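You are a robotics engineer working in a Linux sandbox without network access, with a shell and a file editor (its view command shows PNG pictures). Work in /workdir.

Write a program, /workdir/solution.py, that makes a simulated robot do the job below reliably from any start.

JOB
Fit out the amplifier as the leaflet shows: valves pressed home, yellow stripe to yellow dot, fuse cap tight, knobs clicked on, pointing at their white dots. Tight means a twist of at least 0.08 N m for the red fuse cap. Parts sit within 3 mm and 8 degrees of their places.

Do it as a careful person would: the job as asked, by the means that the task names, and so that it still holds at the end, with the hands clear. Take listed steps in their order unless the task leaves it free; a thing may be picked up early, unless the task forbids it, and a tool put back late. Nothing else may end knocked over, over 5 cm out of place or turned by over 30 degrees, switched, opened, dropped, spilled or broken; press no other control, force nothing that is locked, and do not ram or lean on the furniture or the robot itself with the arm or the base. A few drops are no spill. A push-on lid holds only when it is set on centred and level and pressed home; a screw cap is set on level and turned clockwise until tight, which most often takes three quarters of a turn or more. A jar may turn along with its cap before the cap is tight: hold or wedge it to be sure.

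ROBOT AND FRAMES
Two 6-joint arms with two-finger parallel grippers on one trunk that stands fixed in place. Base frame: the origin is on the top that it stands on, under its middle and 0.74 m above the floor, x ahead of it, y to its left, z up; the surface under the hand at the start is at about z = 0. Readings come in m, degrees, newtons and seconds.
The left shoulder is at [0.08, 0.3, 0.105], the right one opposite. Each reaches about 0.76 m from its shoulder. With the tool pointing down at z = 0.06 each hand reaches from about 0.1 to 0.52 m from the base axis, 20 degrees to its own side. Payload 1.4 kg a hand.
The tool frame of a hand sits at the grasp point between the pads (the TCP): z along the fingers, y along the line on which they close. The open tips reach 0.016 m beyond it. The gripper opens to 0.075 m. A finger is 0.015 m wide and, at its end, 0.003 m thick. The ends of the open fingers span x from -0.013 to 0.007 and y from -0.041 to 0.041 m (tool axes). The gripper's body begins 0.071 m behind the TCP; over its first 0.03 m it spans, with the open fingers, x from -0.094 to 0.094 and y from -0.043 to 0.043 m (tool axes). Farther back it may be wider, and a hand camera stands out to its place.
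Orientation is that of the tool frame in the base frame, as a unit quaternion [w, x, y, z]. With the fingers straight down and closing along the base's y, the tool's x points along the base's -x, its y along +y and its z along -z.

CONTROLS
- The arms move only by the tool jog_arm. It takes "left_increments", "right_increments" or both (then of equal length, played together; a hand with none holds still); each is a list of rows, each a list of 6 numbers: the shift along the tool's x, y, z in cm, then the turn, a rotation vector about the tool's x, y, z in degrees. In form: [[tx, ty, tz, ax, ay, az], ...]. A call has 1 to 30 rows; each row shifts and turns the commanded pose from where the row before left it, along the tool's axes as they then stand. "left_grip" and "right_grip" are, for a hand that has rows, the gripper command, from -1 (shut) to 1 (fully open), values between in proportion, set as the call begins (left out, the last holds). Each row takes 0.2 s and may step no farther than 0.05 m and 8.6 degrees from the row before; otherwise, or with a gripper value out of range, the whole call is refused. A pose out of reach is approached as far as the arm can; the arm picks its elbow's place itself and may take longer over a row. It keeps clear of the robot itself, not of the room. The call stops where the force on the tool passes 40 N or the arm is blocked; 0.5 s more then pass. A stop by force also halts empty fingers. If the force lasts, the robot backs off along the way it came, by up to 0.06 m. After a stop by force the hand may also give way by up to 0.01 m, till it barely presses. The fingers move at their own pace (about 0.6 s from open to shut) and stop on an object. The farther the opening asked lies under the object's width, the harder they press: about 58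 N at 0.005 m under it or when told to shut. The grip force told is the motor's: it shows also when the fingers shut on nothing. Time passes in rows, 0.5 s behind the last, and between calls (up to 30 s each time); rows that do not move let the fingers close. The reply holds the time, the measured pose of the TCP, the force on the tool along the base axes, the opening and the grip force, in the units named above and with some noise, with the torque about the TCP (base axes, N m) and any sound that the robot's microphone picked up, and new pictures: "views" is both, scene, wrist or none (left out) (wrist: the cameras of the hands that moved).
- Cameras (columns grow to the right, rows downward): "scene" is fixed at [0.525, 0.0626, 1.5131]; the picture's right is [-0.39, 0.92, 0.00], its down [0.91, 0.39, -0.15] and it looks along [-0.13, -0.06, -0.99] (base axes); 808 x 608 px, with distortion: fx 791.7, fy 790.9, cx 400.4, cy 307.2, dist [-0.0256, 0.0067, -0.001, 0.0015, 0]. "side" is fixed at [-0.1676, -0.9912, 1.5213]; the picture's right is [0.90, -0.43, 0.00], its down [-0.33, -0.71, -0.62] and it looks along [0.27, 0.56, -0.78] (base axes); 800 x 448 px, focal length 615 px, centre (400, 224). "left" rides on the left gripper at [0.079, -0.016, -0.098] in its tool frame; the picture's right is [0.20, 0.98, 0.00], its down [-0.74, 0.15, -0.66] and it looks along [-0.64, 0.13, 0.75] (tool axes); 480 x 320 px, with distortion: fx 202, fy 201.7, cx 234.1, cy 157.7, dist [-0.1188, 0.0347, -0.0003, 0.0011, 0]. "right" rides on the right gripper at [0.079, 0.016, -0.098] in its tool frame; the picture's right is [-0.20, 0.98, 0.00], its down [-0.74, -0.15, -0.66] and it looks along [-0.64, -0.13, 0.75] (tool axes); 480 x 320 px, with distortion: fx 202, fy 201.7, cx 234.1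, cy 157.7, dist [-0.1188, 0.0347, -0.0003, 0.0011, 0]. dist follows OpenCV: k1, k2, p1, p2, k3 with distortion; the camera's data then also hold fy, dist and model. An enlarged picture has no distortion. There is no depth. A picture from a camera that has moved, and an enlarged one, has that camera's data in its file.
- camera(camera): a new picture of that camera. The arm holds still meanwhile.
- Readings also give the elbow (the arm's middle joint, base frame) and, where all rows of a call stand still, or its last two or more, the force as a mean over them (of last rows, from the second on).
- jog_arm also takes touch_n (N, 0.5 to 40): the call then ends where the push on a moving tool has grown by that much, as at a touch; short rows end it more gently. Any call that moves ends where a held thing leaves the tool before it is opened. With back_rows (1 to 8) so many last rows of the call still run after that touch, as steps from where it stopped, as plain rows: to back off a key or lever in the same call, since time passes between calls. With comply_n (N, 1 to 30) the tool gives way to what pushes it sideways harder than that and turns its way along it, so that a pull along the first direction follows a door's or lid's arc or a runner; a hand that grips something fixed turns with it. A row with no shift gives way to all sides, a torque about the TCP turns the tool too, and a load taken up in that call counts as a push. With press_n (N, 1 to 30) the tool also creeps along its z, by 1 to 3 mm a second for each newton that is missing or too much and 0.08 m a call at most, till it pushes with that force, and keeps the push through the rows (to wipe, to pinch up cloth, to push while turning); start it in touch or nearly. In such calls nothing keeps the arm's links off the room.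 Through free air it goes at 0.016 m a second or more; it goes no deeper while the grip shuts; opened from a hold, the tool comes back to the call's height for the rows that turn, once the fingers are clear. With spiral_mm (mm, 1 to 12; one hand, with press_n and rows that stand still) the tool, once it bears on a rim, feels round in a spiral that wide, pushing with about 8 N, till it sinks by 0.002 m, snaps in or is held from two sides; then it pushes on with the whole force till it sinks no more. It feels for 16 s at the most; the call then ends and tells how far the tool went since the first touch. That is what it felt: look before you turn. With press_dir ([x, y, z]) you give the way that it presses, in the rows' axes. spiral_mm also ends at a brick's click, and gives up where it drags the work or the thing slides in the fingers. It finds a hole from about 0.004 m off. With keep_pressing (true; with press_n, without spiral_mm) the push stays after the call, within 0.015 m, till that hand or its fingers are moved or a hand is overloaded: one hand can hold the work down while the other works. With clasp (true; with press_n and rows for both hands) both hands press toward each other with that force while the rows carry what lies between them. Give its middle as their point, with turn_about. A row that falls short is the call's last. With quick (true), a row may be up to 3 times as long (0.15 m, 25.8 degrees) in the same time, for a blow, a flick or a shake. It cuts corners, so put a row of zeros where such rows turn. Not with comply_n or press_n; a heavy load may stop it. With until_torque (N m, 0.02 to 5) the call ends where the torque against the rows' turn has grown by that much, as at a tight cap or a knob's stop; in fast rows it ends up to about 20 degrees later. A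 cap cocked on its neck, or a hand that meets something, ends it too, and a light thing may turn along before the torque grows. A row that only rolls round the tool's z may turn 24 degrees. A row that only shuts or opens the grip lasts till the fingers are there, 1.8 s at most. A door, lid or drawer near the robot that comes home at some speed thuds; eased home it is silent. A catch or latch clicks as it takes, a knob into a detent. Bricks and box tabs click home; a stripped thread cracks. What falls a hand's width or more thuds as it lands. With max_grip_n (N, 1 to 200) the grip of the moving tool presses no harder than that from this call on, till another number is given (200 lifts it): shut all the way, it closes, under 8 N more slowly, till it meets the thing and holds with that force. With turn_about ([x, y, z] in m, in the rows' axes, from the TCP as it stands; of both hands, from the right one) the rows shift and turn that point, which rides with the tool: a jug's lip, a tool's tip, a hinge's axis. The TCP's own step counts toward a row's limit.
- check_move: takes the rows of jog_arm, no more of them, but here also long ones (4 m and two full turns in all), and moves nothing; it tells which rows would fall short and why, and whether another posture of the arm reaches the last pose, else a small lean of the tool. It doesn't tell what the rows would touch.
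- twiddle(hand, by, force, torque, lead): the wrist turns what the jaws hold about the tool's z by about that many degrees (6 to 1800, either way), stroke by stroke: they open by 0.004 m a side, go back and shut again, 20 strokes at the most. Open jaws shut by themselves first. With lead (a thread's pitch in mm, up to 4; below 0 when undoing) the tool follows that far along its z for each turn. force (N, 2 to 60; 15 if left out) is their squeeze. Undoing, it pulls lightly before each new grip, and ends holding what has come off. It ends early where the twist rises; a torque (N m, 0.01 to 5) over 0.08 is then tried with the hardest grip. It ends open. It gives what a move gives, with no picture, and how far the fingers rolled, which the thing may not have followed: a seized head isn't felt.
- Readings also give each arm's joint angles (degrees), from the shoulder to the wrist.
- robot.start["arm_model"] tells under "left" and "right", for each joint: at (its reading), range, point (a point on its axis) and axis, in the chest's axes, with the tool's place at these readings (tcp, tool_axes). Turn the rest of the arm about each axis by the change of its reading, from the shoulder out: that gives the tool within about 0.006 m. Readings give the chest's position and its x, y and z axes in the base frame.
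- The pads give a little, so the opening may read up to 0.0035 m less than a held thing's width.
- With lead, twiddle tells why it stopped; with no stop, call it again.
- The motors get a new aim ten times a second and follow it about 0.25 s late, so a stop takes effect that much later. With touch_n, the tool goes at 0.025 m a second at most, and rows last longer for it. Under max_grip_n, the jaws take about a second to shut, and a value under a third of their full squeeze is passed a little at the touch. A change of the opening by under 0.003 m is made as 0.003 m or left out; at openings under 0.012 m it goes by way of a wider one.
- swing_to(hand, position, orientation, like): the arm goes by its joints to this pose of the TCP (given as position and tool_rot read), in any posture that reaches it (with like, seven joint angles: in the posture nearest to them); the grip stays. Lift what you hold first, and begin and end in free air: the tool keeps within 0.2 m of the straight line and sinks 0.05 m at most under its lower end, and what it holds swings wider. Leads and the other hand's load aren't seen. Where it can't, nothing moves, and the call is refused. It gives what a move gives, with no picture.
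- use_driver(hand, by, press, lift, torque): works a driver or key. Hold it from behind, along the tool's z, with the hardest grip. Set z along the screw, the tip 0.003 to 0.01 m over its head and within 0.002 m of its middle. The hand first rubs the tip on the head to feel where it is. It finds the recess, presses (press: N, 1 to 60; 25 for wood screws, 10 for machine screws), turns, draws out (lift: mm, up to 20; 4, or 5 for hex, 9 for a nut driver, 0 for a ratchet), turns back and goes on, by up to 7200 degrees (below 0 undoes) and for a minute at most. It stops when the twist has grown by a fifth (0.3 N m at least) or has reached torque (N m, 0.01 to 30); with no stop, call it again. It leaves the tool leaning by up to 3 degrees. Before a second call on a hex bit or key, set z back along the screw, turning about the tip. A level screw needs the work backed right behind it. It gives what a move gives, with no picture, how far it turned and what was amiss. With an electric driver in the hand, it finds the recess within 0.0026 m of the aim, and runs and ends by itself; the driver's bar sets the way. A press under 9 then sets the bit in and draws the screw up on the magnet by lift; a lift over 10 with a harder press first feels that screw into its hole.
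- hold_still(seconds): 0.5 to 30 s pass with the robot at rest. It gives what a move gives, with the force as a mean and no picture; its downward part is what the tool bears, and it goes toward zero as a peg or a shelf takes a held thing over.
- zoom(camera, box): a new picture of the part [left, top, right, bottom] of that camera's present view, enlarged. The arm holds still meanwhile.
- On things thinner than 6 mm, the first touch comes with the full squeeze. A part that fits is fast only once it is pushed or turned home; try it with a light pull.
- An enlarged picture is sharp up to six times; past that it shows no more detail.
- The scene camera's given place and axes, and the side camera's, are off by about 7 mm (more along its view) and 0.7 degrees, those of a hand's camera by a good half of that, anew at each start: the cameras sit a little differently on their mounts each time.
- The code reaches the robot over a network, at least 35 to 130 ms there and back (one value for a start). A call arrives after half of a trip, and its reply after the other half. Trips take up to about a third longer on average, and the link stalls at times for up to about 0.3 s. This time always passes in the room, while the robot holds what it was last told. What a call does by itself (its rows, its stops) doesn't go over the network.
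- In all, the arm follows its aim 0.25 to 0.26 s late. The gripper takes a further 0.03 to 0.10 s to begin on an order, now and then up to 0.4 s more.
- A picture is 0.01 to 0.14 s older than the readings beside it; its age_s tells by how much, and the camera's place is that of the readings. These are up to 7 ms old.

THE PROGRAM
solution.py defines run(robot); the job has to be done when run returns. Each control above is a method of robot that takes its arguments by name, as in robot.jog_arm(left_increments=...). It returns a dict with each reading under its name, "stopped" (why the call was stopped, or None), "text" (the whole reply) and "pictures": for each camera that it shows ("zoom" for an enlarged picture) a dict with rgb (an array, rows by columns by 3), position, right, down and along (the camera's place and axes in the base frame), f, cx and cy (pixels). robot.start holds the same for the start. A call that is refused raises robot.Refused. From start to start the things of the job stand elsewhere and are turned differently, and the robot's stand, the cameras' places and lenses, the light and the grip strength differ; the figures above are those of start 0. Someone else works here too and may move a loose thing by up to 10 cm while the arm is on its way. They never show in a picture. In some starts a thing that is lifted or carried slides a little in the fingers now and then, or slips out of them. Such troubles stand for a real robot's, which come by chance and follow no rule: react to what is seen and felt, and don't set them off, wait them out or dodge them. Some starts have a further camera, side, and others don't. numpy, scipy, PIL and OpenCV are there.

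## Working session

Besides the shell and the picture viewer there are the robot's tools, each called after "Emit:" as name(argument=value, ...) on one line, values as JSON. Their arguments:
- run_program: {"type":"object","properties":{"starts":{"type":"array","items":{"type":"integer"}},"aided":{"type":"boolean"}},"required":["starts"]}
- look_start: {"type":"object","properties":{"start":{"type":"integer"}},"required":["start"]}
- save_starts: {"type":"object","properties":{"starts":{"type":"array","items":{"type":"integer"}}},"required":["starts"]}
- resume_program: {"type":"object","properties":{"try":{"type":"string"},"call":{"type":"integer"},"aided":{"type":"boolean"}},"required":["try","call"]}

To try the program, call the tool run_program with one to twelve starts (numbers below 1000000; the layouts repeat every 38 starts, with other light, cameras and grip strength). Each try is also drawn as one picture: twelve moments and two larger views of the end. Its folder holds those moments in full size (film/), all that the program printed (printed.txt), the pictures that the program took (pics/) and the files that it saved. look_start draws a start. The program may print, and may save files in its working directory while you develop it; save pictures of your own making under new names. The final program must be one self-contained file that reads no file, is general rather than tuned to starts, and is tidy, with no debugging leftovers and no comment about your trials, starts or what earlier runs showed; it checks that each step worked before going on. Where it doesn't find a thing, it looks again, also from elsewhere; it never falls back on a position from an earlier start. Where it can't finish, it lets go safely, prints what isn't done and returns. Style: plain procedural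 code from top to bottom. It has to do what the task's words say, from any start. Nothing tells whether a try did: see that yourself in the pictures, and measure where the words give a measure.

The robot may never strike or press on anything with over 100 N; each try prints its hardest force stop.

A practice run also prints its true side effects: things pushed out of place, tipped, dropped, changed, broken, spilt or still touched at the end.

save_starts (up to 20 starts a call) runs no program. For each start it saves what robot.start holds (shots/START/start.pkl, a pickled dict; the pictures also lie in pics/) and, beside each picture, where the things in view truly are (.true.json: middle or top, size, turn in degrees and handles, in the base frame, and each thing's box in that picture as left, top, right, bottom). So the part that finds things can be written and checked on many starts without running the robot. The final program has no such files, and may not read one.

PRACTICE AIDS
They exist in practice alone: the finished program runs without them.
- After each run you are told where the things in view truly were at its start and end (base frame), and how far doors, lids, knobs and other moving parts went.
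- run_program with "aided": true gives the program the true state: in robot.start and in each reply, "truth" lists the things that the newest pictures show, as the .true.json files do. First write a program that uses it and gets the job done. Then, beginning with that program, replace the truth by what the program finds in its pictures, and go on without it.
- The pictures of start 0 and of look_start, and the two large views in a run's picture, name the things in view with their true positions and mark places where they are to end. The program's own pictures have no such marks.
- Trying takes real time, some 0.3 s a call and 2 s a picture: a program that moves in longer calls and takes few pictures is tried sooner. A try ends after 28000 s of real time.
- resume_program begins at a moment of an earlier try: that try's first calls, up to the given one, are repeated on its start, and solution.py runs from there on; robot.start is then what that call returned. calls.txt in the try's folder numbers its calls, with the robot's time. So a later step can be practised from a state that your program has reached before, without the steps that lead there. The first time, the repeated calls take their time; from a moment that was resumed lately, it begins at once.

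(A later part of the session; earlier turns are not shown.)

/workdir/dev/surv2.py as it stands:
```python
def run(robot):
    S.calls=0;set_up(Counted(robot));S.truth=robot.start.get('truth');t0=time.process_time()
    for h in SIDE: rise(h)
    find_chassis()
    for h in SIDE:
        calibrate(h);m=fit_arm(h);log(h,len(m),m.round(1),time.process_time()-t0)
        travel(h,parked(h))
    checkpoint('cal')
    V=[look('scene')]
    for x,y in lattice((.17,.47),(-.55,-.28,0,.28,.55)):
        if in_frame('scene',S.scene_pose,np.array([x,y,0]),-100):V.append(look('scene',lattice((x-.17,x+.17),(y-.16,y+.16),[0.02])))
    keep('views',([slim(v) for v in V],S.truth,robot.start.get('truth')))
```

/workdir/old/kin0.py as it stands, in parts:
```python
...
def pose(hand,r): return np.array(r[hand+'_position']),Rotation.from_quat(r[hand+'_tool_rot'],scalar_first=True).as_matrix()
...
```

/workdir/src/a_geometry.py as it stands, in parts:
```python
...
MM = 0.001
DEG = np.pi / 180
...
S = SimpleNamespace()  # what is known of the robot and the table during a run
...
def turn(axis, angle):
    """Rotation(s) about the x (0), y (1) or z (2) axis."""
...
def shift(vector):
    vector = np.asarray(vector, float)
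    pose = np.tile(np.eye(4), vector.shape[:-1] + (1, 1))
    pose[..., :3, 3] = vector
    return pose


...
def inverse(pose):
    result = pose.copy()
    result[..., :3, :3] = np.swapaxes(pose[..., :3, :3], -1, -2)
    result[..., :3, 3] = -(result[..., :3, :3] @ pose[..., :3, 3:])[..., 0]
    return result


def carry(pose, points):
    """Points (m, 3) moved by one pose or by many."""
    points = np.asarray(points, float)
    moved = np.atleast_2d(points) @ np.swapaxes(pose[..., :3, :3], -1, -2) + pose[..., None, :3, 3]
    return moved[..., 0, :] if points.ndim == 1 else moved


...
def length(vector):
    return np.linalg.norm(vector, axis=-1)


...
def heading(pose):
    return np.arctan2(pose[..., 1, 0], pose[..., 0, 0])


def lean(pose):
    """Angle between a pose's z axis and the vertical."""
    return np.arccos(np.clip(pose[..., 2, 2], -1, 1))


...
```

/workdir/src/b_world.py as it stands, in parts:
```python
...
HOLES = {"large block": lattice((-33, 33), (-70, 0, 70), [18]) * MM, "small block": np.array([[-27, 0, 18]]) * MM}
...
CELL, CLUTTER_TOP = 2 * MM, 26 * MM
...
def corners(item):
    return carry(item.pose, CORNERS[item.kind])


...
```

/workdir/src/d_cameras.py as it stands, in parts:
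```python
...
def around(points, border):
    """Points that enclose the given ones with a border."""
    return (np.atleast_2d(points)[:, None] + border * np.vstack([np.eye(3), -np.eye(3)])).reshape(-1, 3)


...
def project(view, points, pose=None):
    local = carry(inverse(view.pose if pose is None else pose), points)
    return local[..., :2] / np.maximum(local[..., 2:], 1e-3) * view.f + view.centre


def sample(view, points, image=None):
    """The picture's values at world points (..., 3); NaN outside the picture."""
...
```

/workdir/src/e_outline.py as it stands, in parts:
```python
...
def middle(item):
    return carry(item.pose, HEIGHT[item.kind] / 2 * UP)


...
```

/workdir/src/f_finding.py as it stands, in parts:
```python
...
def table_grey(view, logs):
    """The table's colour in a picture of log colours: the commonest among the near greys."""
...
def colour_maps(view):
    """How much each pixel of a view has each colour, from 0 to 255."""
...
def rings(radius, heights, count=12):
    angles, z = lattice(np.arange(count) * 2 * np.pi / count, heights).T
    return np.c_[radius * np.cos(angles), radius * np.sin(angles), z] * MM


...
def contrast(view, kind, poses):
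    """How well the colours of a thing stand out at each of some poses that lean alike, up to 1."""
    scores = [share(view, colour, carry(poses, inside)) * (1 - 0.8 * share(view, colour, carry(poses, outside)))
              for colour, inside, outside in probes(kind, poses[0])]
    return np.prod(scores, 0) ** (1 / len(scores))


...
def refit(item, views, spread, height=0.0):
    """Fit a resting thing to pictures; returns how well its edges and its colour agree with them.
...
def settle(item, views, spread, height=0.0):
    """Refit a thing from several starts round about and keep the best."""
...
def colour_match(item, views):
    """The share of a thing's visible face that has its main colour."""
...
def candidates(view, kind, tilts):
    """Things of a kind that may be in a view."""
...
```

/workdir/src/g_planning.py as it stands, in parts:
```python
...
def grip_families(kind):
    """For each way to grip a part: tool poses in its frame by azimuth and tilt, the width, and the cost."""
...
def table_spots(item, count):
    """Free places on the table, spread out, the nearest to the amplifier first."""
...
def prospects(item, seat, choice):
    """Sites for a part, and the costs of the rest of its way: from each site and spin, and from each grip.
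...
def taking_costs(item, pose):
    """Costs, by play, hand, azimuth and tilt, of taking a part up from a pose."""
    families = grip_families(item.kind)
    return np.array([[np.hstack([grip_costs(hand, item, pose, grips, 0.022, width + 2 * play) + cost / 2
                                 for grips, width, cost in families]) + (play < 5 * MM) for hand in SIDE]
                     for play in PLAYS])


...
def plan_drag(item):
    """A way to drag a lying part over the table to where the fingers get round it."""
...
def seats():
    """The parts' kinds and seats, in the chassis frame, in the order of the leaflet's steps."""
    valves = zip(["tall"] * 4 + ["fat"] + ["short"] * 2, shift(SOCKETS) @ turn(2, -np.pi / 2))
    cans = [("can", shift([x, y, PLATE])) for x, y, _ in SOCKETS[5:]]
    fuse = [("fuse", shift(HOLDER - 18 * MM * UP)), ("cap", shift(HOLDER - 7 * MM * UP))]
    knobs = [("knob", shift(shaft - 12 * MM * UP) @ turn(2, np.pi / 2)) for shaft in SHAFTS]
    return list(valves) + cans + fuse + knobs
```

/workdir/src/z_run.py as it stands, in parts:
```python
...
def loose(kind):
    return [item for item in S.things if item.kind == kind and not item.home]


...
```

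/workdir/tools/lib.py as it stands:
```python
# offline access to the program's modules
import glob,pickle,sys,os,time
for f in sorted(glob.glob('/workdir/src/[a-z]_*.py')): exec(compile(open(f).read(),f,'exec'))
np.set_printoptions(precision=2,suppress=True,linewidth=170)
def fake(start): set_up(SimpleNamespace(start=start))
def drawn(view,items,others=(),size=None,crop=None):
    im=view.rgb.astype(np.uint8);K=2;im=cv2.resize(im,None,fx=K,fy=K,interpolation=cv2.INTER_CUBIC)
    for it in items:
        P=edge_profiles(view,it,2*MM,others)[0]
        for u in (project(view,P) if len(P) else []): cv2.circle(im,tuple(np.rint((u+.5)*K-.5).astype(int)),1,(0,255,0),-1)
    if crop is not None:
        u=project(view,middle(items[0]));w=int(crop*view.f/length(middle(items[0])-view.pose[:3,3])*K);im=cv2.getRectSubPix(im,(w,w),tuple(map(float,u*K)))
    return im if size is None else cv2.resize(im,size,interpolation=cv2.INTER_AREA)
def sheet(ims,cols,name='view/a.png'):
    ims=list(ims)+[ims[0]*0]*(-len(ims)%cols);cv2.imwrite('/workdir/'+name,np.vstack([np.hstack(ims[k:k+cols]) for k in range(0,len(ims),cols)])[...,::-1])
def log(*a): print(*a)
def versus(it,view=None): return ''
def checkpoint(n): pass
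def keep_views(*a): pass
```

```bash
cd /workdir; cat src/d_cameras.py
```

```text
# ---------------------------------------------------------------- cameras

def stated_pose(picture):
    axes = np.stack([picture["right"], picture["down"], picture["along"]], 1)
    pose = shift(picture["position"])
    pose[:3, :3] = Rotation.from_matrix(axes).as_matrix()
    return pose


def hand_camera(hand, joints, errors=None):
    errors = S.arm[hand].errors if errors is None else errors
    return true_frames(hand, joints, errors)[6] @ S.arm[hand].mount @ from_vector(errors[3])


def camera_pose(camera):
    return S.scene_pose if camera == "scene" else hand_camera(camera, S.arm[camera].joints)


def raw_pixels(camera, pose, points):
    """Where points fall in a camera's plain, distorted picture."""
    lens = S.lens[camera]
    local = carry(inverse(pose), points)
    flat = local[..., :2] / np.maximum(local[..., 2:], 1e-3)
    square = np.minimum((flat ** 2).sum(-1, keepdims=True), 3.0)
    k1, k2 = lens.get("dist", (0, 0))[:2]
    return flat * (1 + k1 * square + k2 * square ** 2) * lens["f"] + [lens["cx"], lens["cy"]]


def picture_size(camera):
    return np.array(S.lens[camera]["rgb"].shape[1::-1])


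def in_frame(camera, pose, points, border=10):
    pixels = raw_pixels(camera, pose, points)
    return ((pixels > border) & (pixels < picture_size(camera) - border)).all(-1)


def around(points, border):
    """Points that enclose the given ones with a border."""
    return (np.atleast_2d(points)[:, None] + border * np.vstack([np.eye(3), -np.eye(3)])).reshape(-1, 3)


def look(camera, points=None):
    """An undistorted picture that is enlarged to just show these points."""
    size = picture_size(camera)
    middle, half = size / 2, size / 2
    if points is not None:
        pixels = np.clip(raw_pixels(camera, camera_pose(camera), points), 0, size)
        half = half * np.clip(((np.ptp(pixels, axis=0) + 6) / size).max(), 1 / 6, 1)
        middle = np.clip((pixels.min(0) + pixels.max(0)) / 2, half, size - half)
    picture = S.robot.zoom(camera=camera, box=[int(round(v)) for v in np.r_[middle - half, middle + half]])
    return as_view(camera, picture["pictures"]["zoom"])


def as_view(camera, picture):
    view = SimpleNamespace(camera=camera, rgb=np.uint8(picture["rgb"]), f=picture["f"],
                           centre=np.array([picture["cx"], picture["cy"]]) - 0.5, pose=S.scene_pose,
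                           size=np.array(picture["rgb"].shape[1::-1]), colours={})
    if camera != "scene":
        view.joints = nominal_joints(camera, stated_pose(picture) @ inverse(S.arm[camera].mount))[0]
        view.pose = hand_camera(camera, view.joints)
    view.robot = robot_balls(view)
    return view


def project(view, points, pose=None):
    local = carry(inverse(view.pose if pose is None else pose), points)
    return local[..., :2] / np.maximum(local[..., 2:], 1e-3) * view.f + view.centre


def sample(view, points, image=None):
    """The picture's values at world points (..., 3); NaN outside the picture."""
    image = view.rgb if image is None else image
    pixels = np.clip(project(view, points.reshape(-1, 3)), -9, 9999).astype(np.float32)
    padded = np.resize(pixels, (len(pixels) // 1000 + 1, 1000, 2))
    values = cv2.remap(image, padded, None, cv2.INTER_LINEAR).reshape((-1,) + image.shape[2:])[:len(pixels)]
    values = values.astype(np.float32)
    values[(pixels[:, 0] < 0) | (pixels[:, 1] < 0) | (pixels[:, 0] > view.size[0] - 1) | (pixels[:, 1] > view.size[1] - 1)] = np.nan
    return values.reshape(points.shape[:-1] + image.shape[2:])


def plane_points(pose, half, step):
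    """A grid on the x-y plane of a pose; the first index runs along x."""
    xs, ys = (np.arange(-round(h / step), round(h / step) + 1) * step for h in np.broadcast_to(half, 2))
    return carry(pose, lattice(xs, ys, [0.0])).reshape(len(xs), len(ys), 3)


def ring_mean(image, inner, outer):
    """Mean of an image over a ring (radii in cells) round each cell, leaving out NaN."""
    radius = np.hypot(*np.mgrid[-int(outer):int(outer) + 1, -int(outer):int(outer) + 1])
    ring = ((radius >= inner) & (radius <= outer)).astype(np.float32)
    known = cv2.filter2D(np.isfinite(image).astype(np.float32), -1, ring)
    return np.where(known > 0.5 * ring.sum(), cv2.filter2D(np.nan_to_num(image), -1, ring) / (known + 1e-6), np.nan)


def peak(image):
    """Place (to a fraction of a cell) and value of an image's maximum; no value on its border."""
    i, j = np.unravel_index(image.argmax(), image.shape)
    if not (0 < i < image.shape[0] - 1 and 0 < j < image.shape[1] - 1):
        return np.array([i, j]), -np.inf
    lines = image[i - 1:i + 2, j], image[i, j - 1:j + 2]
    return np.array([i, j]) + [(a - c) / min(2 * (a - 2 * b + c), -1e-9) for a, b, c in lines], image[i, j]


# ---------------------------------------------------------------- the chassis as a measuring standard

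def socket_pattern(view, guess, reach, turns, scales=(1.0,)):
    """Search round a guessed chassis pose for the seven white sockets.

    Returns the best chassis pose and, for each socket that shows, its number and pixel.
    """
    step, span = 2 * MM, 80
    points = plane_points(lifted(guess, SOCKET_TOP), reach + span * step, step)
    white = np.log(sample(view, points).min(2) + 10)
    rim = ring_mean(white, 5.5, 7)
    response = np.nan_to_num(np.minimum(rim - ring_mean(white, 10, 12), 3 * (rim - ring_mean(white, 0, 5))))
    response = np.clip(response, 0, 0.5)
    wide, size = ndimage.gaussian_filter(response, 1), len(response) - 2 * span
    best = (-1.0,)
    for angle, scale in lattice(turns, scales):
        cells = np.rint(carry(turn(2, angle), SOCKETS)[:, :2] * scale / step).astype(int) + span
        total = sum(wide[i:i + size, j:j + size] for i, j in cells)
        if total.max() > best[0]:
            best = total.max(), angle, cells, np.array(np.unravel_index(total.argmax(), total.shape))
    _, angle, cells, corner = best
    found = []
    for number, (i, j) in enumerate(cells + corner):
        place, value = peak(wide[i - 4:i + 5, j - 4:j + 5])
        if value > 0.1:
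            found.append((number, project(view, points[int(i - 3.5 + place[0]), int(j - 3.5 + place[1])])))
    return guess @ shift(np.r_[(corner - size // 2) * step, 0]) @ turn(2, angle), found


MARKS = np.vstack([SOCKETS, YELLOW_DOTS, WHITE_DOTS])


def measure_marks(view, chassis, reach):
    """Number and pixel of each ring of pin holes and each dot that shows near its place."""
    step = MM / 4
    flat = plane_points(np.eye(4), 12 * MM, step)
    holes = carry(turn(2, (22.5 + 45 * np.arange(8)) * DEG), np.array([8.7 * MM, 0, 0]))
    ring = cv2.GaussianBlur(np.float32(length(flat[:, :, None] - holes).min(2) > 1.3 * MM), (0, 0), 1.5)
    band = np.float32(np.abs(length(flat) - 9 * MM) < 2.4 * MM)
    dot = cv2.GaussianBlur(np.float32(length(flat) < 2 * MM), (0, 0), 1.5)[35:-35, 35:-35]
    grey, yellow = view.rgb.mean(2, np.float32), view.rgb @ np.float32([1, 1, -2])
    found = []
    for number, mark in enumerate(MARKS):
        template, image, mask, needed = ((ring, grey, band, 0.6) if number < 7 else
                                         (dot, yellow if number < 14 else grey, None, 0.8))
        patch = sample(view, plane_points(chassis @ shift(mark), len(template) // 2 * step + reach, step), image)
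        if np.isfinite(patch).all() and np.ptp(patch) > 30:
            match = cv2.matchTemplate(patch, template, cv2.TM_CCOEFF_NORMED, mask=mask)
            place, value = peak(np.nan_to_num(match, posinf=0, neginf=0))
            if value > needed:
                found.append((number, project(view, carry(chassis, mark + np.r_[place - len(match) // 2, 0] * step))))
    return found


def resect(view, chassis, found, doubt):
    """The camera pose from which the marks fall on their pixels, its covariance, and the marks that agree."""
    marks, pixels = carry(chassis, MARKS[[number for number, _ in found]]), np.array([pixel for _, pixel in found])
    noise = 0.15 + 0.06 * MM * view.f / length(marks - view.pose[:3, 3]).mean()

    def misfit(change):
        return np.r_[(project(view, marks, view.pose @ from_vector(change)) - pixels).ravel() / noise,
                     change / np.repeat(doubt, 3)]

    fit = least_squares(misfit, np.zeros(6), loss="soft_l1", x_scale=0.01)
    agreeing = (length(fit.fun[:-6].reshape(-1, 2)) < 4).sum()
    return view.pose @ from_vector(fit.x), np.linalg.inv(fit.jac.T @ fit.jac), agreeing


def locate_camera(view, chassis, doubt):
    """Pose of a view as the chassis tells it, with its covariance; None if too little shows."""
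    _, found = socket_pattern(view, chassis, 0.07, np.arange(-8, 9) * DEG, (0.9, 0.95, 1.0, 1.05, 1.1))
    trial = SimpleNamespace(**vars(view))
    for reach in (4 * MM, 2.5 * MM, 1.5 * MM, None):
        if len(found) < 4:
            return None
        trial.pose, covariance, agreeing = resect(view, chassis, found, doubt)
        found = measure_marks(trial, chassis, reach) if reach else found
    return (trial.pose, covariance) if agreeing >= 10 else None


def chassis_from(view, guess, reach):
    """The level chassis pose that a view shows, taking the view's own pose as right."""
    chassis, _ = socket_pattern(view, guess, reach, np.arange(0, 360, 2) * DEG)
    for _ in range(2):
        located = locate_camera(view, chassis, (0.01, 0.7 * DEG))
        if located is None:
            return None
        seen = view.pose @ inverse(located[0]) @ chassis
        ray = seen[:3, 3] - view.pose[:3, 3]
        chassis = shift(seen[:3, 3] - ray * seen[2, 3] / ray[2]) @ turn(2, heading(seen))
    return chassis


def find_leaflet(view):
    """Pose of the leaflet's sloping face: the whitest patch of its size."""
    white = cv2.GaussianBlur(np.log(view.rgb.min(2) + np.float32(10)), (0, 0), 1.5)
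    edge = np.linspace(-1, 1, 15)
    rim = np.vstack([lattice(edge, (-1, 1), [0]), lattice((-1, 1), edge, [0])])
    inside, outside = (rim * [0.21 + d, 0.1485 + d, 0] + [0, 0.1485, 0] for d in (-0.008, 0.012))
    x, y, angle = lattice(np.arange(0.4, 0.8, 0.008), np.arange(-0.6, 0.4, 0.008), np.arange(-8, 9, 4) * DEG).T
    poses = shift(np.c_[x, y, 0 * x]) @ turn(2, angle - np.pi / 2) @ turn(0, 60 * DEG)
    bright = np.percentile(white, 80)

    def merit(some):
        inner, outer = (sample(view, carry(some, points), white) for points in (inside, outside))
        return np.nan_to_num(np.clip(inner - outer, -0.2, 0.2) * (inner > bright)).sum(1)

    return poses[in_batches(merit, poses).argmax()]


# ---------------------------------------------------------------- calibration

USUAL_ERRORS = np.array([np.zeros(6), [0, 0.04, 0.07, 0.3, 0.75, 0.5], [0, 0, 0, 0, -1.1, 0], np.zeros(6)]) * DEG
ERROR_SPREAD = np.array([np.full(6, 3 * DEG), np.array([0.01, 0.04, 0.05, 0.2, 0.5, 0.5]) * DEG,
                         np.repeat([0.02, 1 * DEG], 3), np.repeat([0.005, 0.4 * DEG], 3)])


def fit_arm(hand):
    """Fit the arm's errors to all camera poses located so far; returns each pose's misfit."""
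    arm = S.arm[hand]
    joints, seen, covariance = (np.array(column) for column in zip(*arm.sightings))
    play = np.diag(np.repeat([0.4 * MM, 0.08 * DEG], 3) ** 2)
    weight = np.linalg.inv(np.linalg.cholesky(covariance + play))

    def misfit(scaled):
        errors = USUAL_ERRORS + scaled.reshape(4, 6) * ERROR_SPREAD
        return np.r_[(weight @ to_vector(inverse(seen) @ hand_camera(hand, joints, errors))[..., None]).ravel(), scaled]

    fit = least_squares(misfit, ((arm.errors - USUAL_ERRORS) / ERROR_SPREAD).ravel(), loss="soft_l1", f_scale=2.0)
    arm.errors = USUAL_ERRORS + fit.x.reshape(4, 6) * ERROR_SPREAD
    return length(fit.fun[:-24].reshape(-1, 6))


def viewpoints(hand, target, distances, flattest, count, ahead=8 * DEG):
    """Random joint readings at which the hand's camera has a point at least some angle `ahead` of its axis."""
    slant, azimuth, roll, distance, ahead = S.random.uniform(
        (0, -np.pi, -np.pi, distances[0], ahead), (flattest, np.pi, np.pi, distances[1], ahead / 2 + 18 * DEG), (count, 5)).T
    cameras = (shift(target) @ turn(2, azimuth) @ turn(1, np.pi - slant) @ turn(2, roll)
               @ shift(np.multiply.outer(-distance, UP)) @ turn(0, -ahead))
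    joints, room = joints_for(hand, cameras @ inverse(S.arm[hand].mount))
    return joints[(room > 6 * DEG) & (np.abs(joints[:, 4]) < 70 * DEG)]


def calibrate(hand, count=14):
    """Look at the chassis from many postures and fit the arm's errors."""
    arm = S.arm[hand]
    set_jaws(hand, 0.0, 5)
    marks, balls = carry(S.chassis.pose, MARKS), load_balls(hand)
    for allowed in (3, 4, 5):
        choices = viewpoints(hand, marks.mean(0), (0.2, 0.33), 50 * DEG, 12000)
        choices = choices[(clearance(hand, choices, balls, obstacles(hand)) > 0.045)
                          & (lowest(hand, choices, balls) > HEADROOM + 0.02)
                          & in_frame(hand, hand_camera(hand, choices), marks, 20).all(1)]
        if not len(choices):
            continue
        chosen = [choices[lowest(hand, choices, balls).argmax()]]
        while len(chosen) < count:
            chosen.append(choices[length((choices[:, None] - chosen) * [2, 2, 2, 1, 1, 0.7]).min(1).argmax()])
        joints = chosen[0]
        while chosen:
            joints = chosen.pop(length(np.array(chosen) - joints).argmin())
            travel(hand, joints)
            view = look(hand, around(marks, 0.015 if len(arm.sightings) > 2 else 0.05))
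            located = locate_camera(view, S.chassis.pose, (0.03, 5 * DEG))
            if located:
                arm.sightings.append((view.joints, *located))
                misfits = fit_arm(hand)
        if len(arm.sightings) > 0.7 * count and np.median(misfits) < allowed:
            return
    raise Setback(f"the {hand} arm could not be calibrated")
```

```bash
cd /workdir; export OMP_NUM_THREADS=1 OPENBLAS_NUM_THREADS=1; cat > /tmp/a.py <<'E'
exec(open('/workdir/tools/lib.py').read())
d='/workdir/runs/045_start78/'
vars(S).update(pickle.load(open(d+'ck_70.pkl','rb')))
V,item,things,truth,ch=pickle.load(open(d+'scan_97.pkl','rb'))
v=V[0];m=colour_maps(v)
logs = np.log(cv2.GaussianBlur(np.float32(v.rgb), (0, 0), 0.6) + 12); g=table_grey(v,logs);print(np.exp(g)-12)
for t in truth:
    if 'block' in t['name']: print(t)
ims=[v.rgb,cv2.cvtColor(m['wood'],cv2.COLOR_GRAY2RGB)]
sheet(ims,2)
S.things=things
for it in things:
    if it.kind in HOLES:print(it.kind,it.pose[:3,3],heading(it.pose)/DEG,getattr(it,'score',0))
F=S.chassis.pose @ inverse(shift([*ch['centre'][:2], 0]) @ turn(2, ch['yaw'] * DEG))
for p in ([.274,.251,.018],[.353,-.262,.018]):
    c=sample(v,carry(F,np.array(p))+rings(14,[0],6),logs)-g;print(np.c_[c.mean(1),c[:,0]-c[:,1],c[:,1]-c[:,2]])
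E
python3 /tmp/a.py
```

```text
[191.19 196.73 199.8 ]
small block [ 0.35 -0.25 -0.  ] 94.47322143713025 0.5233254050481081
[[-0.    0.04  0.02]
 [-0.69  0.37  0.48]
 [-0.59  0.35  0.5 ]
 [-0.47  0.35  0.48]
 [-0.48  0.29  0.38]
 [-0.58  0.06  0.05]]
[[-0.21  0.28  0.47]
 [-0.26  0.31  0.49]
 [-0.27  0.31  0.49]
 [-0.23  0.29  0.46]
 [-0.21  0.28  0.46]
 [-0.26  0.31  0.45]]
```

View /workdir/view/a.png

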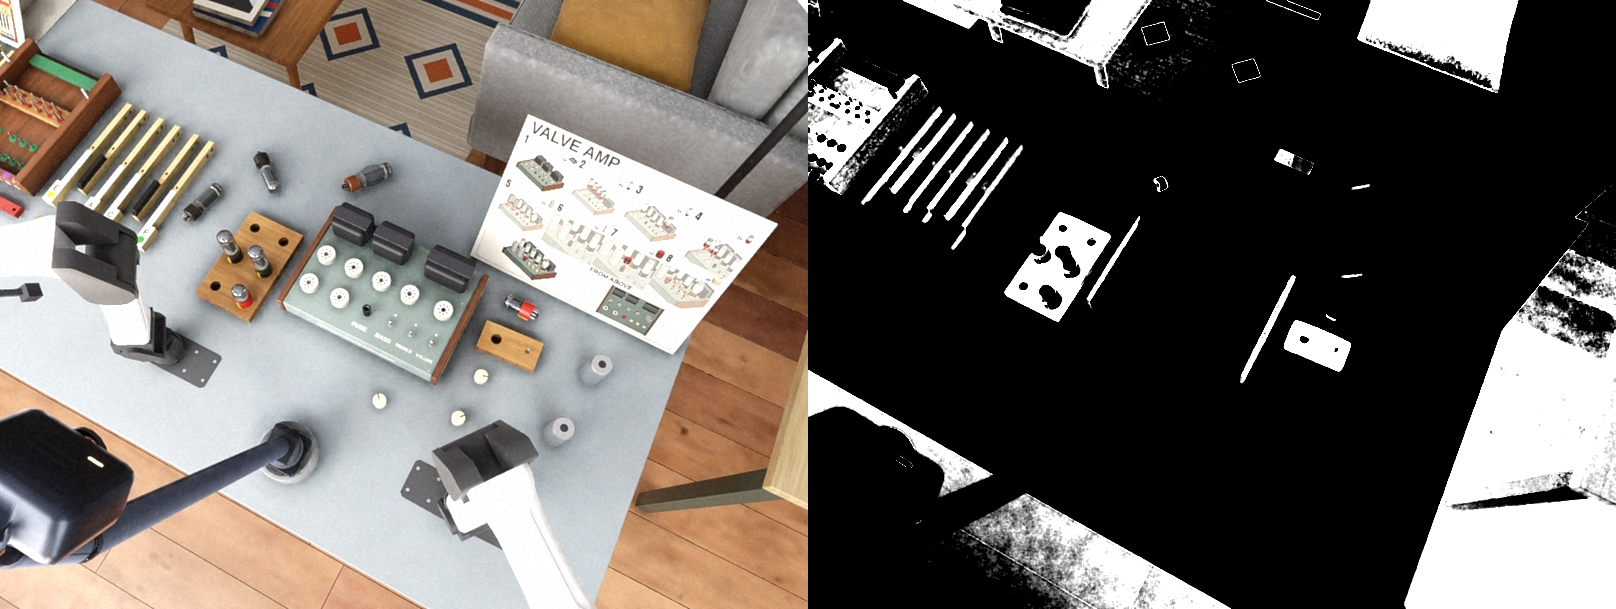

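```bash
cd /workdir; export OMP_NUM_THREADS=1 OPENBLAS_NUM_THREADS=1; cat tools/surv.py; cat > /tmp/a.py <<'E'
exec(open('/workdir/tools/lib.py').read())
d='/workdir/runs/045_start78/'
vars(S).update(pickle.load(open(d+'ck_70.pkl','rb')))
V,item,things,truth,ch=pickle.load(open(d+'scan_97.pkl','rb'))
v=V[0]
F=S.chassis.pose @ inverse(shift([*ch['centre'][:2], 0]) @ turn(2, ch['yaw'] * DEG))
print(carry(F,np.array([.274,.251,0])),carry(F,np.array([.353,-.262,0])),len(V),[w.spot for w in V[1:]])
ims=[]
for kind in HOLES:
  for it in candidates(v,kind,[0]):
    p=it.pose.copy();c=contrast(v,kind,p[None])
    w=[w for w in V[1:] if length(w.spot-np.round(middle(it),1))<MM or (np.abs(project(w, around(corners(it), 8 * MM)) / w.size - 0.5) < 0.5).all()]
    if not w: print('no view',p[:3,3]);continue
    s=refit(it,w[:1],3*MM);s2=settle(it,w[:1],3*MM)
    print(kind,p[:3,3]*1000,round(heading(p)/DEG),c,round(s,2),round(s2,2),it.pose[:3,3]*1000,round(heading(it.pose)/DEG),colour_match(it,w[:1]))
    ims.append(drawn(w[0],[it],(),(400,400),.3))
sheet(ims,4)
E
python3 /tmp/a.py
```

```text
# load a survey made after calibration (dev/surv2.py); the truth is moved into the program's frame
def survey_data(i):
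    d=glob.glob(f'/workdir/runs/024_start{i}/views.pkl')[-1][:-9]
    vars(S).update(pickle.load(open(d+'ck_cal.pkl','rb')));V,t1,t0=pickle.load(open(d+'views.pkl','rb'))
    T=[];S.ghosts=[];S.shunned=[];S.clicked=False
    for t in t0+t1:
        if not any(t['name']==u['name'] and length(np.subtract(t['centre'],u['centre']))<.01 for u in T):T.append(dict(t))
    c=[t for t in T if 'chassis' in t['name']][0];F=S.chassis.pose@inverse(shift([*c['centre'][:2],0])@turn(2,c['yaw']*DEG))
    for t in T:t['centre']=carry(F,np.array(t['centre']));t['yaw']+=heading(F)/DEG
    for v in V:v.rgb=v.rgb.astype(np.uint8);v.colours={};v.robot=robot_balls(v)
    return T,V
NAME={'tall':'tall v','fat':'fat v','short':'short v','can':'screen','knob':'knob','cap':'fuse cap','large block':'large','small block':'small','fuse':'cartr'}
def centre(it): return carry(it.pose,[0,0,(HEIGHT[it.kind]-.013*(it.kind in VALVES))/2])

def run_survey(run):
    """scene views of the first survey of a full run"""
    import json,re
    d=f'/workdir/runs/{run}/';c=min(int(re.findall(r'\d+',f)[-1]) for f in glob.glob(d+'ck_*.pkl'))
    vars(S).update(pickle.load(open(d+f'ck_{c}.pkl','rb')));V=[]
    for f in sorted(glob.glob(d+'pics/*_zoom.json'),key=lambda f:int(re.findall(r'\d+',f)[-1]))[8:]:
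        P=json.load(open(f));scene=np.allclose(P['position'],S.lens['scene']['position'],atol=1e-3)
        if V and not scene: break
        if scene and (V or abs(P['f']-S.lens['scene']['f'])<30): P['rgb']=cv2.imread(f[:-4]+'png')[...,::-1];V.append(as_view('scene',P))
    return V
def offline_closer(views,item):
    ok=[v for v in views[1:] if (np.abs(project(v,around(corners(item),8*MM))/v.size-.5)<.5).all()]
    return ok[0] if ok else max(views[1:],key=lambda v:-np.abs(project(v,middle(item))/v.size-.5).max())
[0.26 0.27 0.  ] [ 0.35 -0.25  0.  ] 27 [array([0.2, 0.3, 0. ]), array([0.3, 0.2, 0. ]), array([ 0.2, -0.8,  0. ]), array([ 0.1, -0.6,  0. ]), array([ 0.3, -0.2,  0. ]), array([0.3, 0.7, 0. ]), array([0.4, 0.3, 0. ]), array([0.3, 0.4, 0. ]), array([0.5, 0.4, 0. ]), array([0.7, 0.4, 0. ]), array([0.7, 0.6, 0. ]), array([0.2, 0.5, 0. ]), array([0.7, 0.2, 0. ]), array([0.5, 0.2, 0. ]), array([0.7, 0.7, 0. ]), array([0.1, 0.7, 0. ]), array([ 0.4, -0.2,  0. ]), array([ 0.2, -0.4,  0. ]), array([ 0.4, -0.4,  0. ]), array([ 0.3, -0.6,  0. ]), array([ 0.2, -0. ,  0.1]), array([ 0.4, -0. ,  0.1]), array([0.1, 0.8, 0. ]), array([0.4, 0.6, 0. ]), array([0.2, 0.7, 0. ]), array([0.2, 0.8, 0. ])]
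large block [249. 258.   0.] 96 [0.6] 0.38 0.59 [257.66 265.12  -0.  ] 91 0.8636363636363636
large block [261. 234.   0.] 92 [0.58] 0.28 0.28 [257.99 247.47  -0.  ] 91 0.6105169382962313
large block [ 243. -762.    0.] 100 [0.58] 0.08 0.09 [ 237.94 -763.09   -0.  ] 101 0.0
large block [ 135. -642.    0.] 24 [0.57] 0.13 0.13 [ 133.56 -650.95   -0.  ] 24 0.8888888888888888
small block [ 348. -246.    0.] 96 [1.] 0.52 0.52 [ 348.64 -245.8    -0.  ] 94 0.9090909090909091
small block [327. 264.   0.] 92 [0.84] 0.45 0.45 [328.65 260.53   0.  ] 90 0.9090909090909091
small block [207. 288.   0.] 4 [0.72] 0.46 0.47 [213.73 296.63   0.  ] 0 0.6978609778664329
small block [291. 666.   0.] 4 [0.7] 0.41 0.41 [289.16 665.44   0.  ] 1 0.6390374357050116
```

View /workdir/view/a.png

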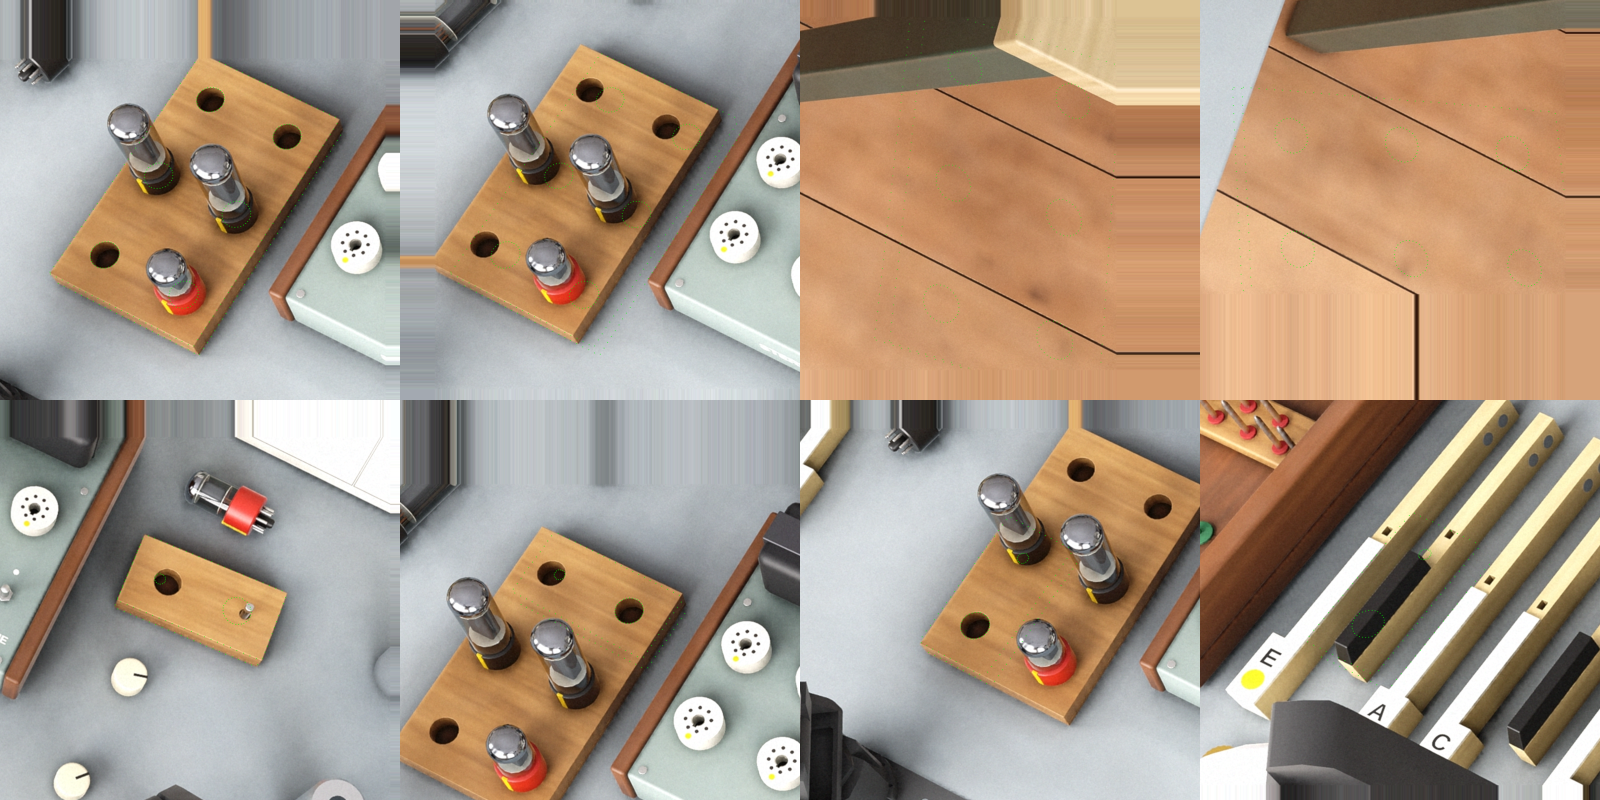

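```bash
cd /workdir; export OMP_NUM_THREADS=1 OPENBLAS_NUM_THREADS=1; cat > /tmp/a.py <<'E'
exec(open('/workdir/tools/lib.py').read())
d='/workdir/runs/045_start78/'
vars(S).update(pickle.load(open(d+'ck_947.pkl','rb')))
for it in S.things:
    if not it.home: print(it.kind,it.pose[:3,3]*1000,round(lean(it.pose)/DEG),round(heading(it.pose)/DEG),it.drags,it.mark)
it=loose('short')[0];print(it.pose, len(S.shunned))
t=taking_costs(it,it.pose);print('take',t.min(),np.isfinite(t).sum())
r=plan_drag(it);print('drag',r and (r.cost,r.move))
all_=S.things
for k in ('clutter','leaflet','small block','chassis'):
    S.things=[x for x in all_ if x.kind!=k];t=taking_costs(it,it.pose);print('without',k,t.min(),np.isfinite(t).sum())
S.things=all_
seat=S.chassis.pose@seats()[6][1]
for c in range(3):
    a=prospects(it,seat,c);print(c,len(a.sites),a.sure.min(),a.unsure.min(),(taking_costs(it,it.pose)+a.unsure).min())
cl=[x for x in S.things if x.kind=='clutter'][0]
im=np.uint8((cl.map<0)*200);im=cv2.cvtColor(im,cv2.COLOR_GRAY2RGB)
for x in S.things:
    if x.kind!='clutter':
        P=carry(inverse(cl.pose),corners(x))[:,:2]/CELL;cv2.polylines(im,[cv2.convexHull(np.int32(P[:,::-1]))],True,(255,0,0),1)
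sheet([im[::-1,::-1]],1)
E
python3 /tmp/a.py
```

```text
chassis [325.7    5.77   0.  ] 0 -89 0 unseen
leaflet [ 480. -312.    0.] 60 -90 0 unseen
can [ 238.16 -384.77    0.  ] 0 -90 0 unseen
can [ 370.9  -399.63    0.  ] 0 -75 0 unseen
knob [ 272.46 -225.26    0.  ] 0 -73 0 exact
knob [144.37 -84.76  -0.  ] 0 43 0 exact
short [ 425.65 -255.87   19.  ] 95 177 0 exact
knob [ 182.53 -221.99   -0.  ] 0 -42 0 exact
cap [ 169.46 -289.81   -0.  ] 0 -90 0 unseen
large block [257.93 264.83  -0.  ] 0 91 0 unseen
small block [ 355.38 -251.35   -0.  ] 0 -83 0 unseen
clutter [   0. -800.    0.] 0 0 0 unseen
[[-0.99 -0.15  0.06  0.43]
 [ 0.05  0.1   0.99 -0.26]
 [-0.16  0.98 -0.09  0.02]
 [ 0.    0.    0.    1.  ]] 3
take 0.5 37
drag (np.float64(1.6), array([ 0.  , -0.02,  0.  ]))
without clutter 0.5 37
without leaflet 0.5 51
without small block 0.5 37
without chassis 0.5 95
0 1 0.02096383 0.44444445 inf
1 8 0.02096383 0.44444445 inf
2 38 0.02096383 0.44444445 inf
```

View /workdir/view/a.png

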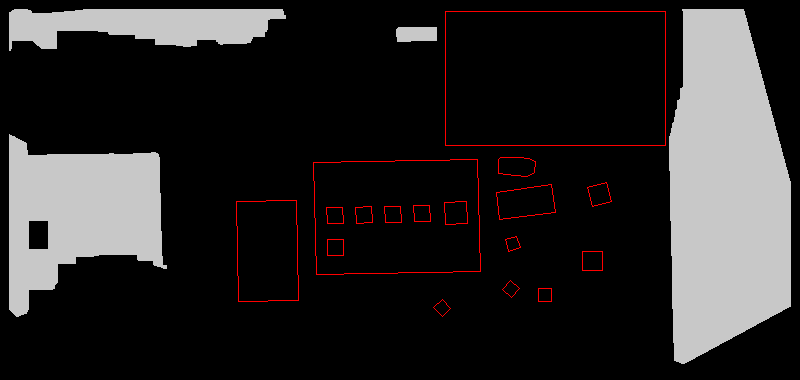

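```bash
cd /workdir; export OMP_NUM_THREADS=1 OPENBLAS_NUM_THREADS=1; cat > /tmp/a.py <<'E'
exec(open('/workdir/tools/lib.py').read())
d='/workdir/runs/045_start78/'
vars(S).update(pickle.load(open(d+'ck_947.pkl','rb')))
it=loose('short')[0]
t=taking_costs(it,it.pose)
G=np.concatenate([g for g,_,_ in grip_families('short')],1)
for p,h,a,k in zip(*np.nonzero(np.isfinite(t))):
    if p==0: print(h,a,k,round(180-lean(G[a,k])/DEG),round(t[p,h,a,k],1),(it.pose@G[a,k])[:3,2],(it.pose@G[a,k])[:3,0])
print(np.array(table_spots(it,12)))
E
python3 /tmp/a.py
```

```text
1 8 48 90 1.4 [ 0.32 -0.11 -0.94] [ 0.06  0.99 -0.09]
1 8 49 105 1.5 [ 0.33  0.15 -0.93] [-0.02  0.99  0.15]
1 9 27 90 1.7 [ 0.15 -0.1  -0.98] [ 0.06  0.99 -0.09]
1 9 48 90 0.5 [ 0.15 -0.1  -0.98] [ 0.06  0.99 -0.09]
1 9 49 105 0.5 [ 0.16  0.16 -0.97] [0.02 0.99 0.16]
1 10 27 90 0.5 [-0.02 -0.09 -1.  ] [ 0.06  0.99 -0.09]
1 10 48 90 0.5 [-0.02 -0.09 -1.  ] [ 0.06  0.99 -0.09]
1 10 49 105 0.5 [-0.    0.17 -0.99] [0.06 0.98 0.17]
1 10 50 120 0.6 [ 0.01  0.42 -0.91] [0.06 0.91 0.42]
1 26 61 105 1.5 [ 0.33  0.15 -0.93] [ 0.02 -0.99 -0.15]
1 27 37 120 1.2 [ 0.16  0.41 -0.9 ] [ 0.02 -0.91 -0.41]
1 27 61 105 0.5 [ 0.16  0.16 -0.97] [-0.02 -0.99 -0.16]
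1 28 17 120 1.1 [ 0.01  0.42 -0.91] [-0.06 -0.91 -0.42]
1 28 37 120 0.5 [ 0.01  0.42 -0.91] [-0.06 -0.91 -0.42]
1 28 60 90 1.7 [-0.02 -0.09 -1.  ] [-0.06 -0.99  0.09]
1 28 61 105 0.5 [-0.    0.17 -0.99] [-0.06 -0.98 -0.17]
1 28 62 120 1.4 [ 0.01  0.42 -0.91] [-0.06 -0.91 -0.42]
[[ 0.48  0.22  0.  ]
 [ 0.44  0.28  0.  ]
 [ 0.48  0.34  0.  ]
 [ 0.4   0.38  0.  ]
 [ 0.32  0.4   0.  ]
 [ 0.24  0.4   0.  ]
 [ 0.16  0.4   0.  ]
 [ 0.48  0.42  0.  ]
 [ 0.16 -0.42  0.  ]
 [ 0.3  -0.46  0.  ]
 [ 0.22 -0.48  0.  ]]
```

```bash
cd /workdir; echo 77; tools/brief.sh 045_start77 | cut -c1-1500; echo 86; tools/brief.sh 045_start86 0 900 | cut -c1-1200
```

```text
77
 scan:s-sh i:ta2.55u i:ta3.37e i:ta2.64e i:ta2.70r i:fa1.58e i:ca1.74u i:kn2.64e i:kn1.73e i:sh2.68e i:fu1.66u i:kn1.71e i:ca1.78u i:ca1.65u scan:s-ta i:sh2.65u scan:l- i:ta2.16u scan:r-ta scan:l- i:ta2.15e scan:l- i:ta2.31e scan:r- i:ta2.30e scan:l-ta scan:r- i:ta3.33u scan:l- i:ta2.11u scan:r- i:ta2.20u scan:r-ta scan:l- i:ta2.15r scan:l-ta scan:l- i:ta2.17e scan:l-ta scan:l- i:ta3.37u scan:l- i:ta2.13u scan:l- i:ta2.20u scan:l- i:ta2.17e scan:r-ta scan:r- i:ta2.11u scan:r-ta scan:l- i:ta2.12e scan:l-ta
516 tall l c0.2 L0r g10/66 t906 r.64 h.50/.61SLID >z18 g9 h.68 b.54 T1 i:ta1.54r
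544 tall l c0.0 L0r g0/38 t958 r.58 h.70 >z18 g1 h.68 b.42 T1 i:ta1.66r
580 tall l c0.0 L0r g0/38 t1003 r.61 h.72 >z18 g1 h.72 b.43 T1 i:ta1.66r
606 tall l c0.0 L0r g0/38 t1037 r.60 h.70 >z18 g0 h.68 b.44 T1 i:ta1.62r
632 tall l c0.0 L0r g0/38 t1070 r.59 h.71 >z18 g1 h.70 b.45 T1 i:ta1.66r
660 tall l c0.0 L0r g0/38 t1104 r.62 h.70 >z18 g1 h.68 hhanged >z66 g1 h.67 f-0.5 T1 s9 s9 OK.44 dz0.1 sp0.
698 tall l c4.8 L91e g56/55 t1164 r.45 h.74 >z18 g56 h.69 b.20 T1 i:ta1.68r
730 tall l c0.2 L0r g10/66 t1219 r.65 h.67 >z18 g9 h.70 b.60 T1 i:ta1.63r
760 tall l c0.0 L0r g0/38 t1260 r.61 h.63 >z18 g1 h.73 b.29 T1 i:ta2.54r
790 tall l c0.0 L0r g0/38 t1304 r.69 h.73 >z18 g1 h.73 b.28 T1 i:ta1.69e
820 tall l c0.0 L0e g0/38 t1343 r.68 h.72 >z66 g1 h.65 f-0.4 T1 s9 s9 OK.58 dz0.1 sp-0.
860 tall l c8.4 L93u g105/10 t1406 r.42 h.68 >z19.1 L92 g104 h.63 i:ta3.62e
902 tall r c4.8 L92e g45/38 t1492 r.64 h.67 >z18 g44 h.51/.59SLID hhanged >z18 g45 h.64 b.17 T1 i:ta1.65e
930 tall l c0.4 L0e g20/38 t1542 r.66 h.66 >z66 g19 h.70 f-0.2 T1 s9 s9 OK.73 dz-0.2 sp0. scan:s- i:ta2.50e
986 tall l c5.5 L91e g45/55 t1632 r.56 h.63 >z18 g45 h.61 b.23 T1 i:ta1.70e
1023 tall l c0.5 L0e g20/52 t1698 r.62 h.61 >z66 g19 h.62 f-0.2 T1 s9 s9 OK.73 dz-0.7 sp-0.
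1064 fat l c0.1 L0e g10/56 t1768 r.52 h.57 >z66 g9 h.55 f-0.5 T2 s9 s9 OK.51 dz0.4 sp-0.
1105 short l c5.1 L101e g56/38 t1834 r.56 h.54 >z18 g57 h.53 b.25 T1 i:sh1.69e
1136 short l c0.4 L0e g20/38 t1889 r.68 h.71 >z66 g20 h.73 f0.4 T3 s9 s9 OK.65 dz0.9 sp0.
1181 short l c9.6 L95u g105/10 t1966 r.66 h.69 >z21.2 L97 g106 h.69 i:sh2.70u
1213 short r c5.4 L95u g56/41 t2031 r.72 h.65 >z18 g56 h.62 b.14 T1 i:sh1.72e
1241 short l c0.4 L0e g20/38 t2074 r.68 h.70 >z66 g20 h.70 f0.4 T1 s9 s9 OK.72 dz0.5 sp0.
1284 can l c0.4 L0u g20/67 t2149 r.68 h.71 >z52 g20 h.71 T2 OK.70 dz0.4
1311 can l c0.4 L0u g20/67 t2189 r.64 h.67 >z52 g20 h.73 T2 OK.73 dz0.4
1351 fuse l c2.3 L0u g20/32 t2236 r.76 h.31 >z56 g20 h.29 T1 OK.80 dz-0.1
1380 cap l c0.0 L0u g0/21 t2275 r.76 h.79 >z67 g1 h.71 f-2. T2 OK.74 dz-0.1 r.74
   1424 stroke left 60 tilt 0.00 1080 1110 1140
   1600 screwed 0.71 [0.1 0.1 -4.4] | err [-1. -0.9 -0.4] lean 0/0
1600 knob l c1.4 L0e g0/14 t2594 r.39 h.56 >z56 g1 h.57 f0.1 T3 s9 OK.43 dz-0.9 sp-0.4
1633 knob r c2.9 L0e g20/14 t2643 r.70 h.58 >z56 g20 h.61 f-0.9 T1 s9 OK.71 dz-0.7 sp-1.7
1677 knob r c2.8 L0e g0/14 t2710 r.71 h.59 >z56 g0 h.56 f-1.1 T1 s9 OK.74 dz-0.9 sp0.3
   1722 END t 2774.10 cpu 547.64 rss 270 {'jog_arm': 1187, 2138, 'zoom': 488, 376, 'swing_to': 47, 27}
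86
 scan:s- i:ta2.61e i:ta2.69u i:ta4.62e i:sh4.59u i:ta2.53u i:fa3.53u i:kn1.64e i:kn1.60e i:kn1.65e i:sh1.72e i:ca1.79u i:ca1.66u i:fu1.65u i:ca1.60u
143 tall l c7.8 L94e g120/9 t274 r.72 h.71 >z19.1 L92 g120 h.73 i:ta2.61u
178 tall r c7.9 L92u g56/55 t352 r.04
   183 SETBACK the tall valve is not where it was
   192 gone tall 0.02 0.11 | err [1.2 95.7 -1.] lean 92/92 scan:s- i:ta2.21u scan:s- i:ta3.45u
221 tall l c8.7 L92e g135/8 t448 r.76 h.87 >z19.1 L92 g136 h.87
   245 SETBACK the left arm stopped: row 4 row 4: the arm would meet the robot's body; short by 0.005 m and 1.0 degrees scan:s- >z19.1 L92 g135 h.87 i:ta2.65e
274 tall l c5.5 L91u g67/54 t569 r.75 h.75 >z18 g69 h.76 b.25 T1 i:ta2.60u
309 tall l c3.0 L0u g0/38 t637 r.65 h.69 >z18 g1 h.68 hhanged >z66 g1 h.65 f0.4 T1 s9 s9 OK.55 dz1.3 sp0.
359 tall r c6.0 L92e g56/14 t722 r.74 h.61 >z18 g56 h.60 b.53 T1 i:ta1.66e
388 tall l c0.0 L0e g0/38 t802 r.56 h.65 >z66 g1 h.64 f-0.4 T1 s9 s9 OK.59 dz0.4 sp0.
423 tall l c11.8 L90u g120/9 t862 r.69 h.67 >z19.1 L92 g119 h.70 i:ta3.55e
452 tall r c5.9 L91e g56/14 t932 r.73 h.62 >z18 g57 h.60 b.52 T1 i:ta1.69e
484 tall l c0.0 L0e g0/38 t1016 r.55 h.67 >z66 g1 h.62 f-0.3 T1 s9 s9 OK.62 dz1.3 sp0.
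523 tall l c12.3 L86u g135/49 t1078 r.26
   528 SETBACK the tall valve is not where it was scan:s- i:ta3.37u scan:s- i:ta2.29u scan:l- i:ta2.27u scan:l- i:ta4.54u
593 tall r c8.2 L91u g67/54 t1192 r.72 h.70 >z18 g69 h.68 b.54 T1 i:ta1.68e
623 tall l c0.1 L0e g0/38 t1264 r.61 h.65 >z66 g1 h.60 f-0.3 T1 s9 s9 OK.59 dz1.6 sp0.
659 fat l c4.8 L97u g56/57 t1323 r.55 h.52 >z18 g56 h.56 b.38 T1 i:fa4.47u
700 fat l c3.5 L0u g0/56 t1388 r.52 h.58 >z18 g2 h.52 hhanged >z18 g2 h.50 b.40 T1
731 fat l c0.4 L0e g20/56 t1433 r.57 h.61 >z66 g19 h.53 f-0.5 T1 s9 s9 OK.17 dz1.7 sp0. i:fa1.63e
   775 again [2.2 -4.1 2.6 -0.4 -0.7 -5.3]
775 short r c0.1 L0e g10/38 t1499 r.67 h.67 >z66 g10 h.72 f-0.6 T1 s9 s9 OK.71 dz0.7 sp0.
813 DRAG short left cost 8.7 at [12.3 31.6 0.7] [71. -12.2 0.] [-0.6 0.1 -0.8] 21.00 r.70
   820 SETBACK the short valve is not where it was scan:s- i:sh4.50u
837 DRAG short left cost 9.8 at [12.2 31.1 1.4] [72. -2.2 0.] [-0.6 0.2 -0.8] 14.00 r.70 dragged [72. -2.2 0.] [25.1 1.7 -11.4] [0.0, 0.0, 0.1] i:sh2.67u
859 DRAG short left cost 9.1 at [13.1 31.3 1.3] [59.8 4.4 0.] [-0.5 -0. -0.9] 24.00 r.76 dragged [59.8 4.4 0.] [39.8 5.3 -10.8] [-0.4, 0.4, -0.5] i:sh2.13u scan:s-
```

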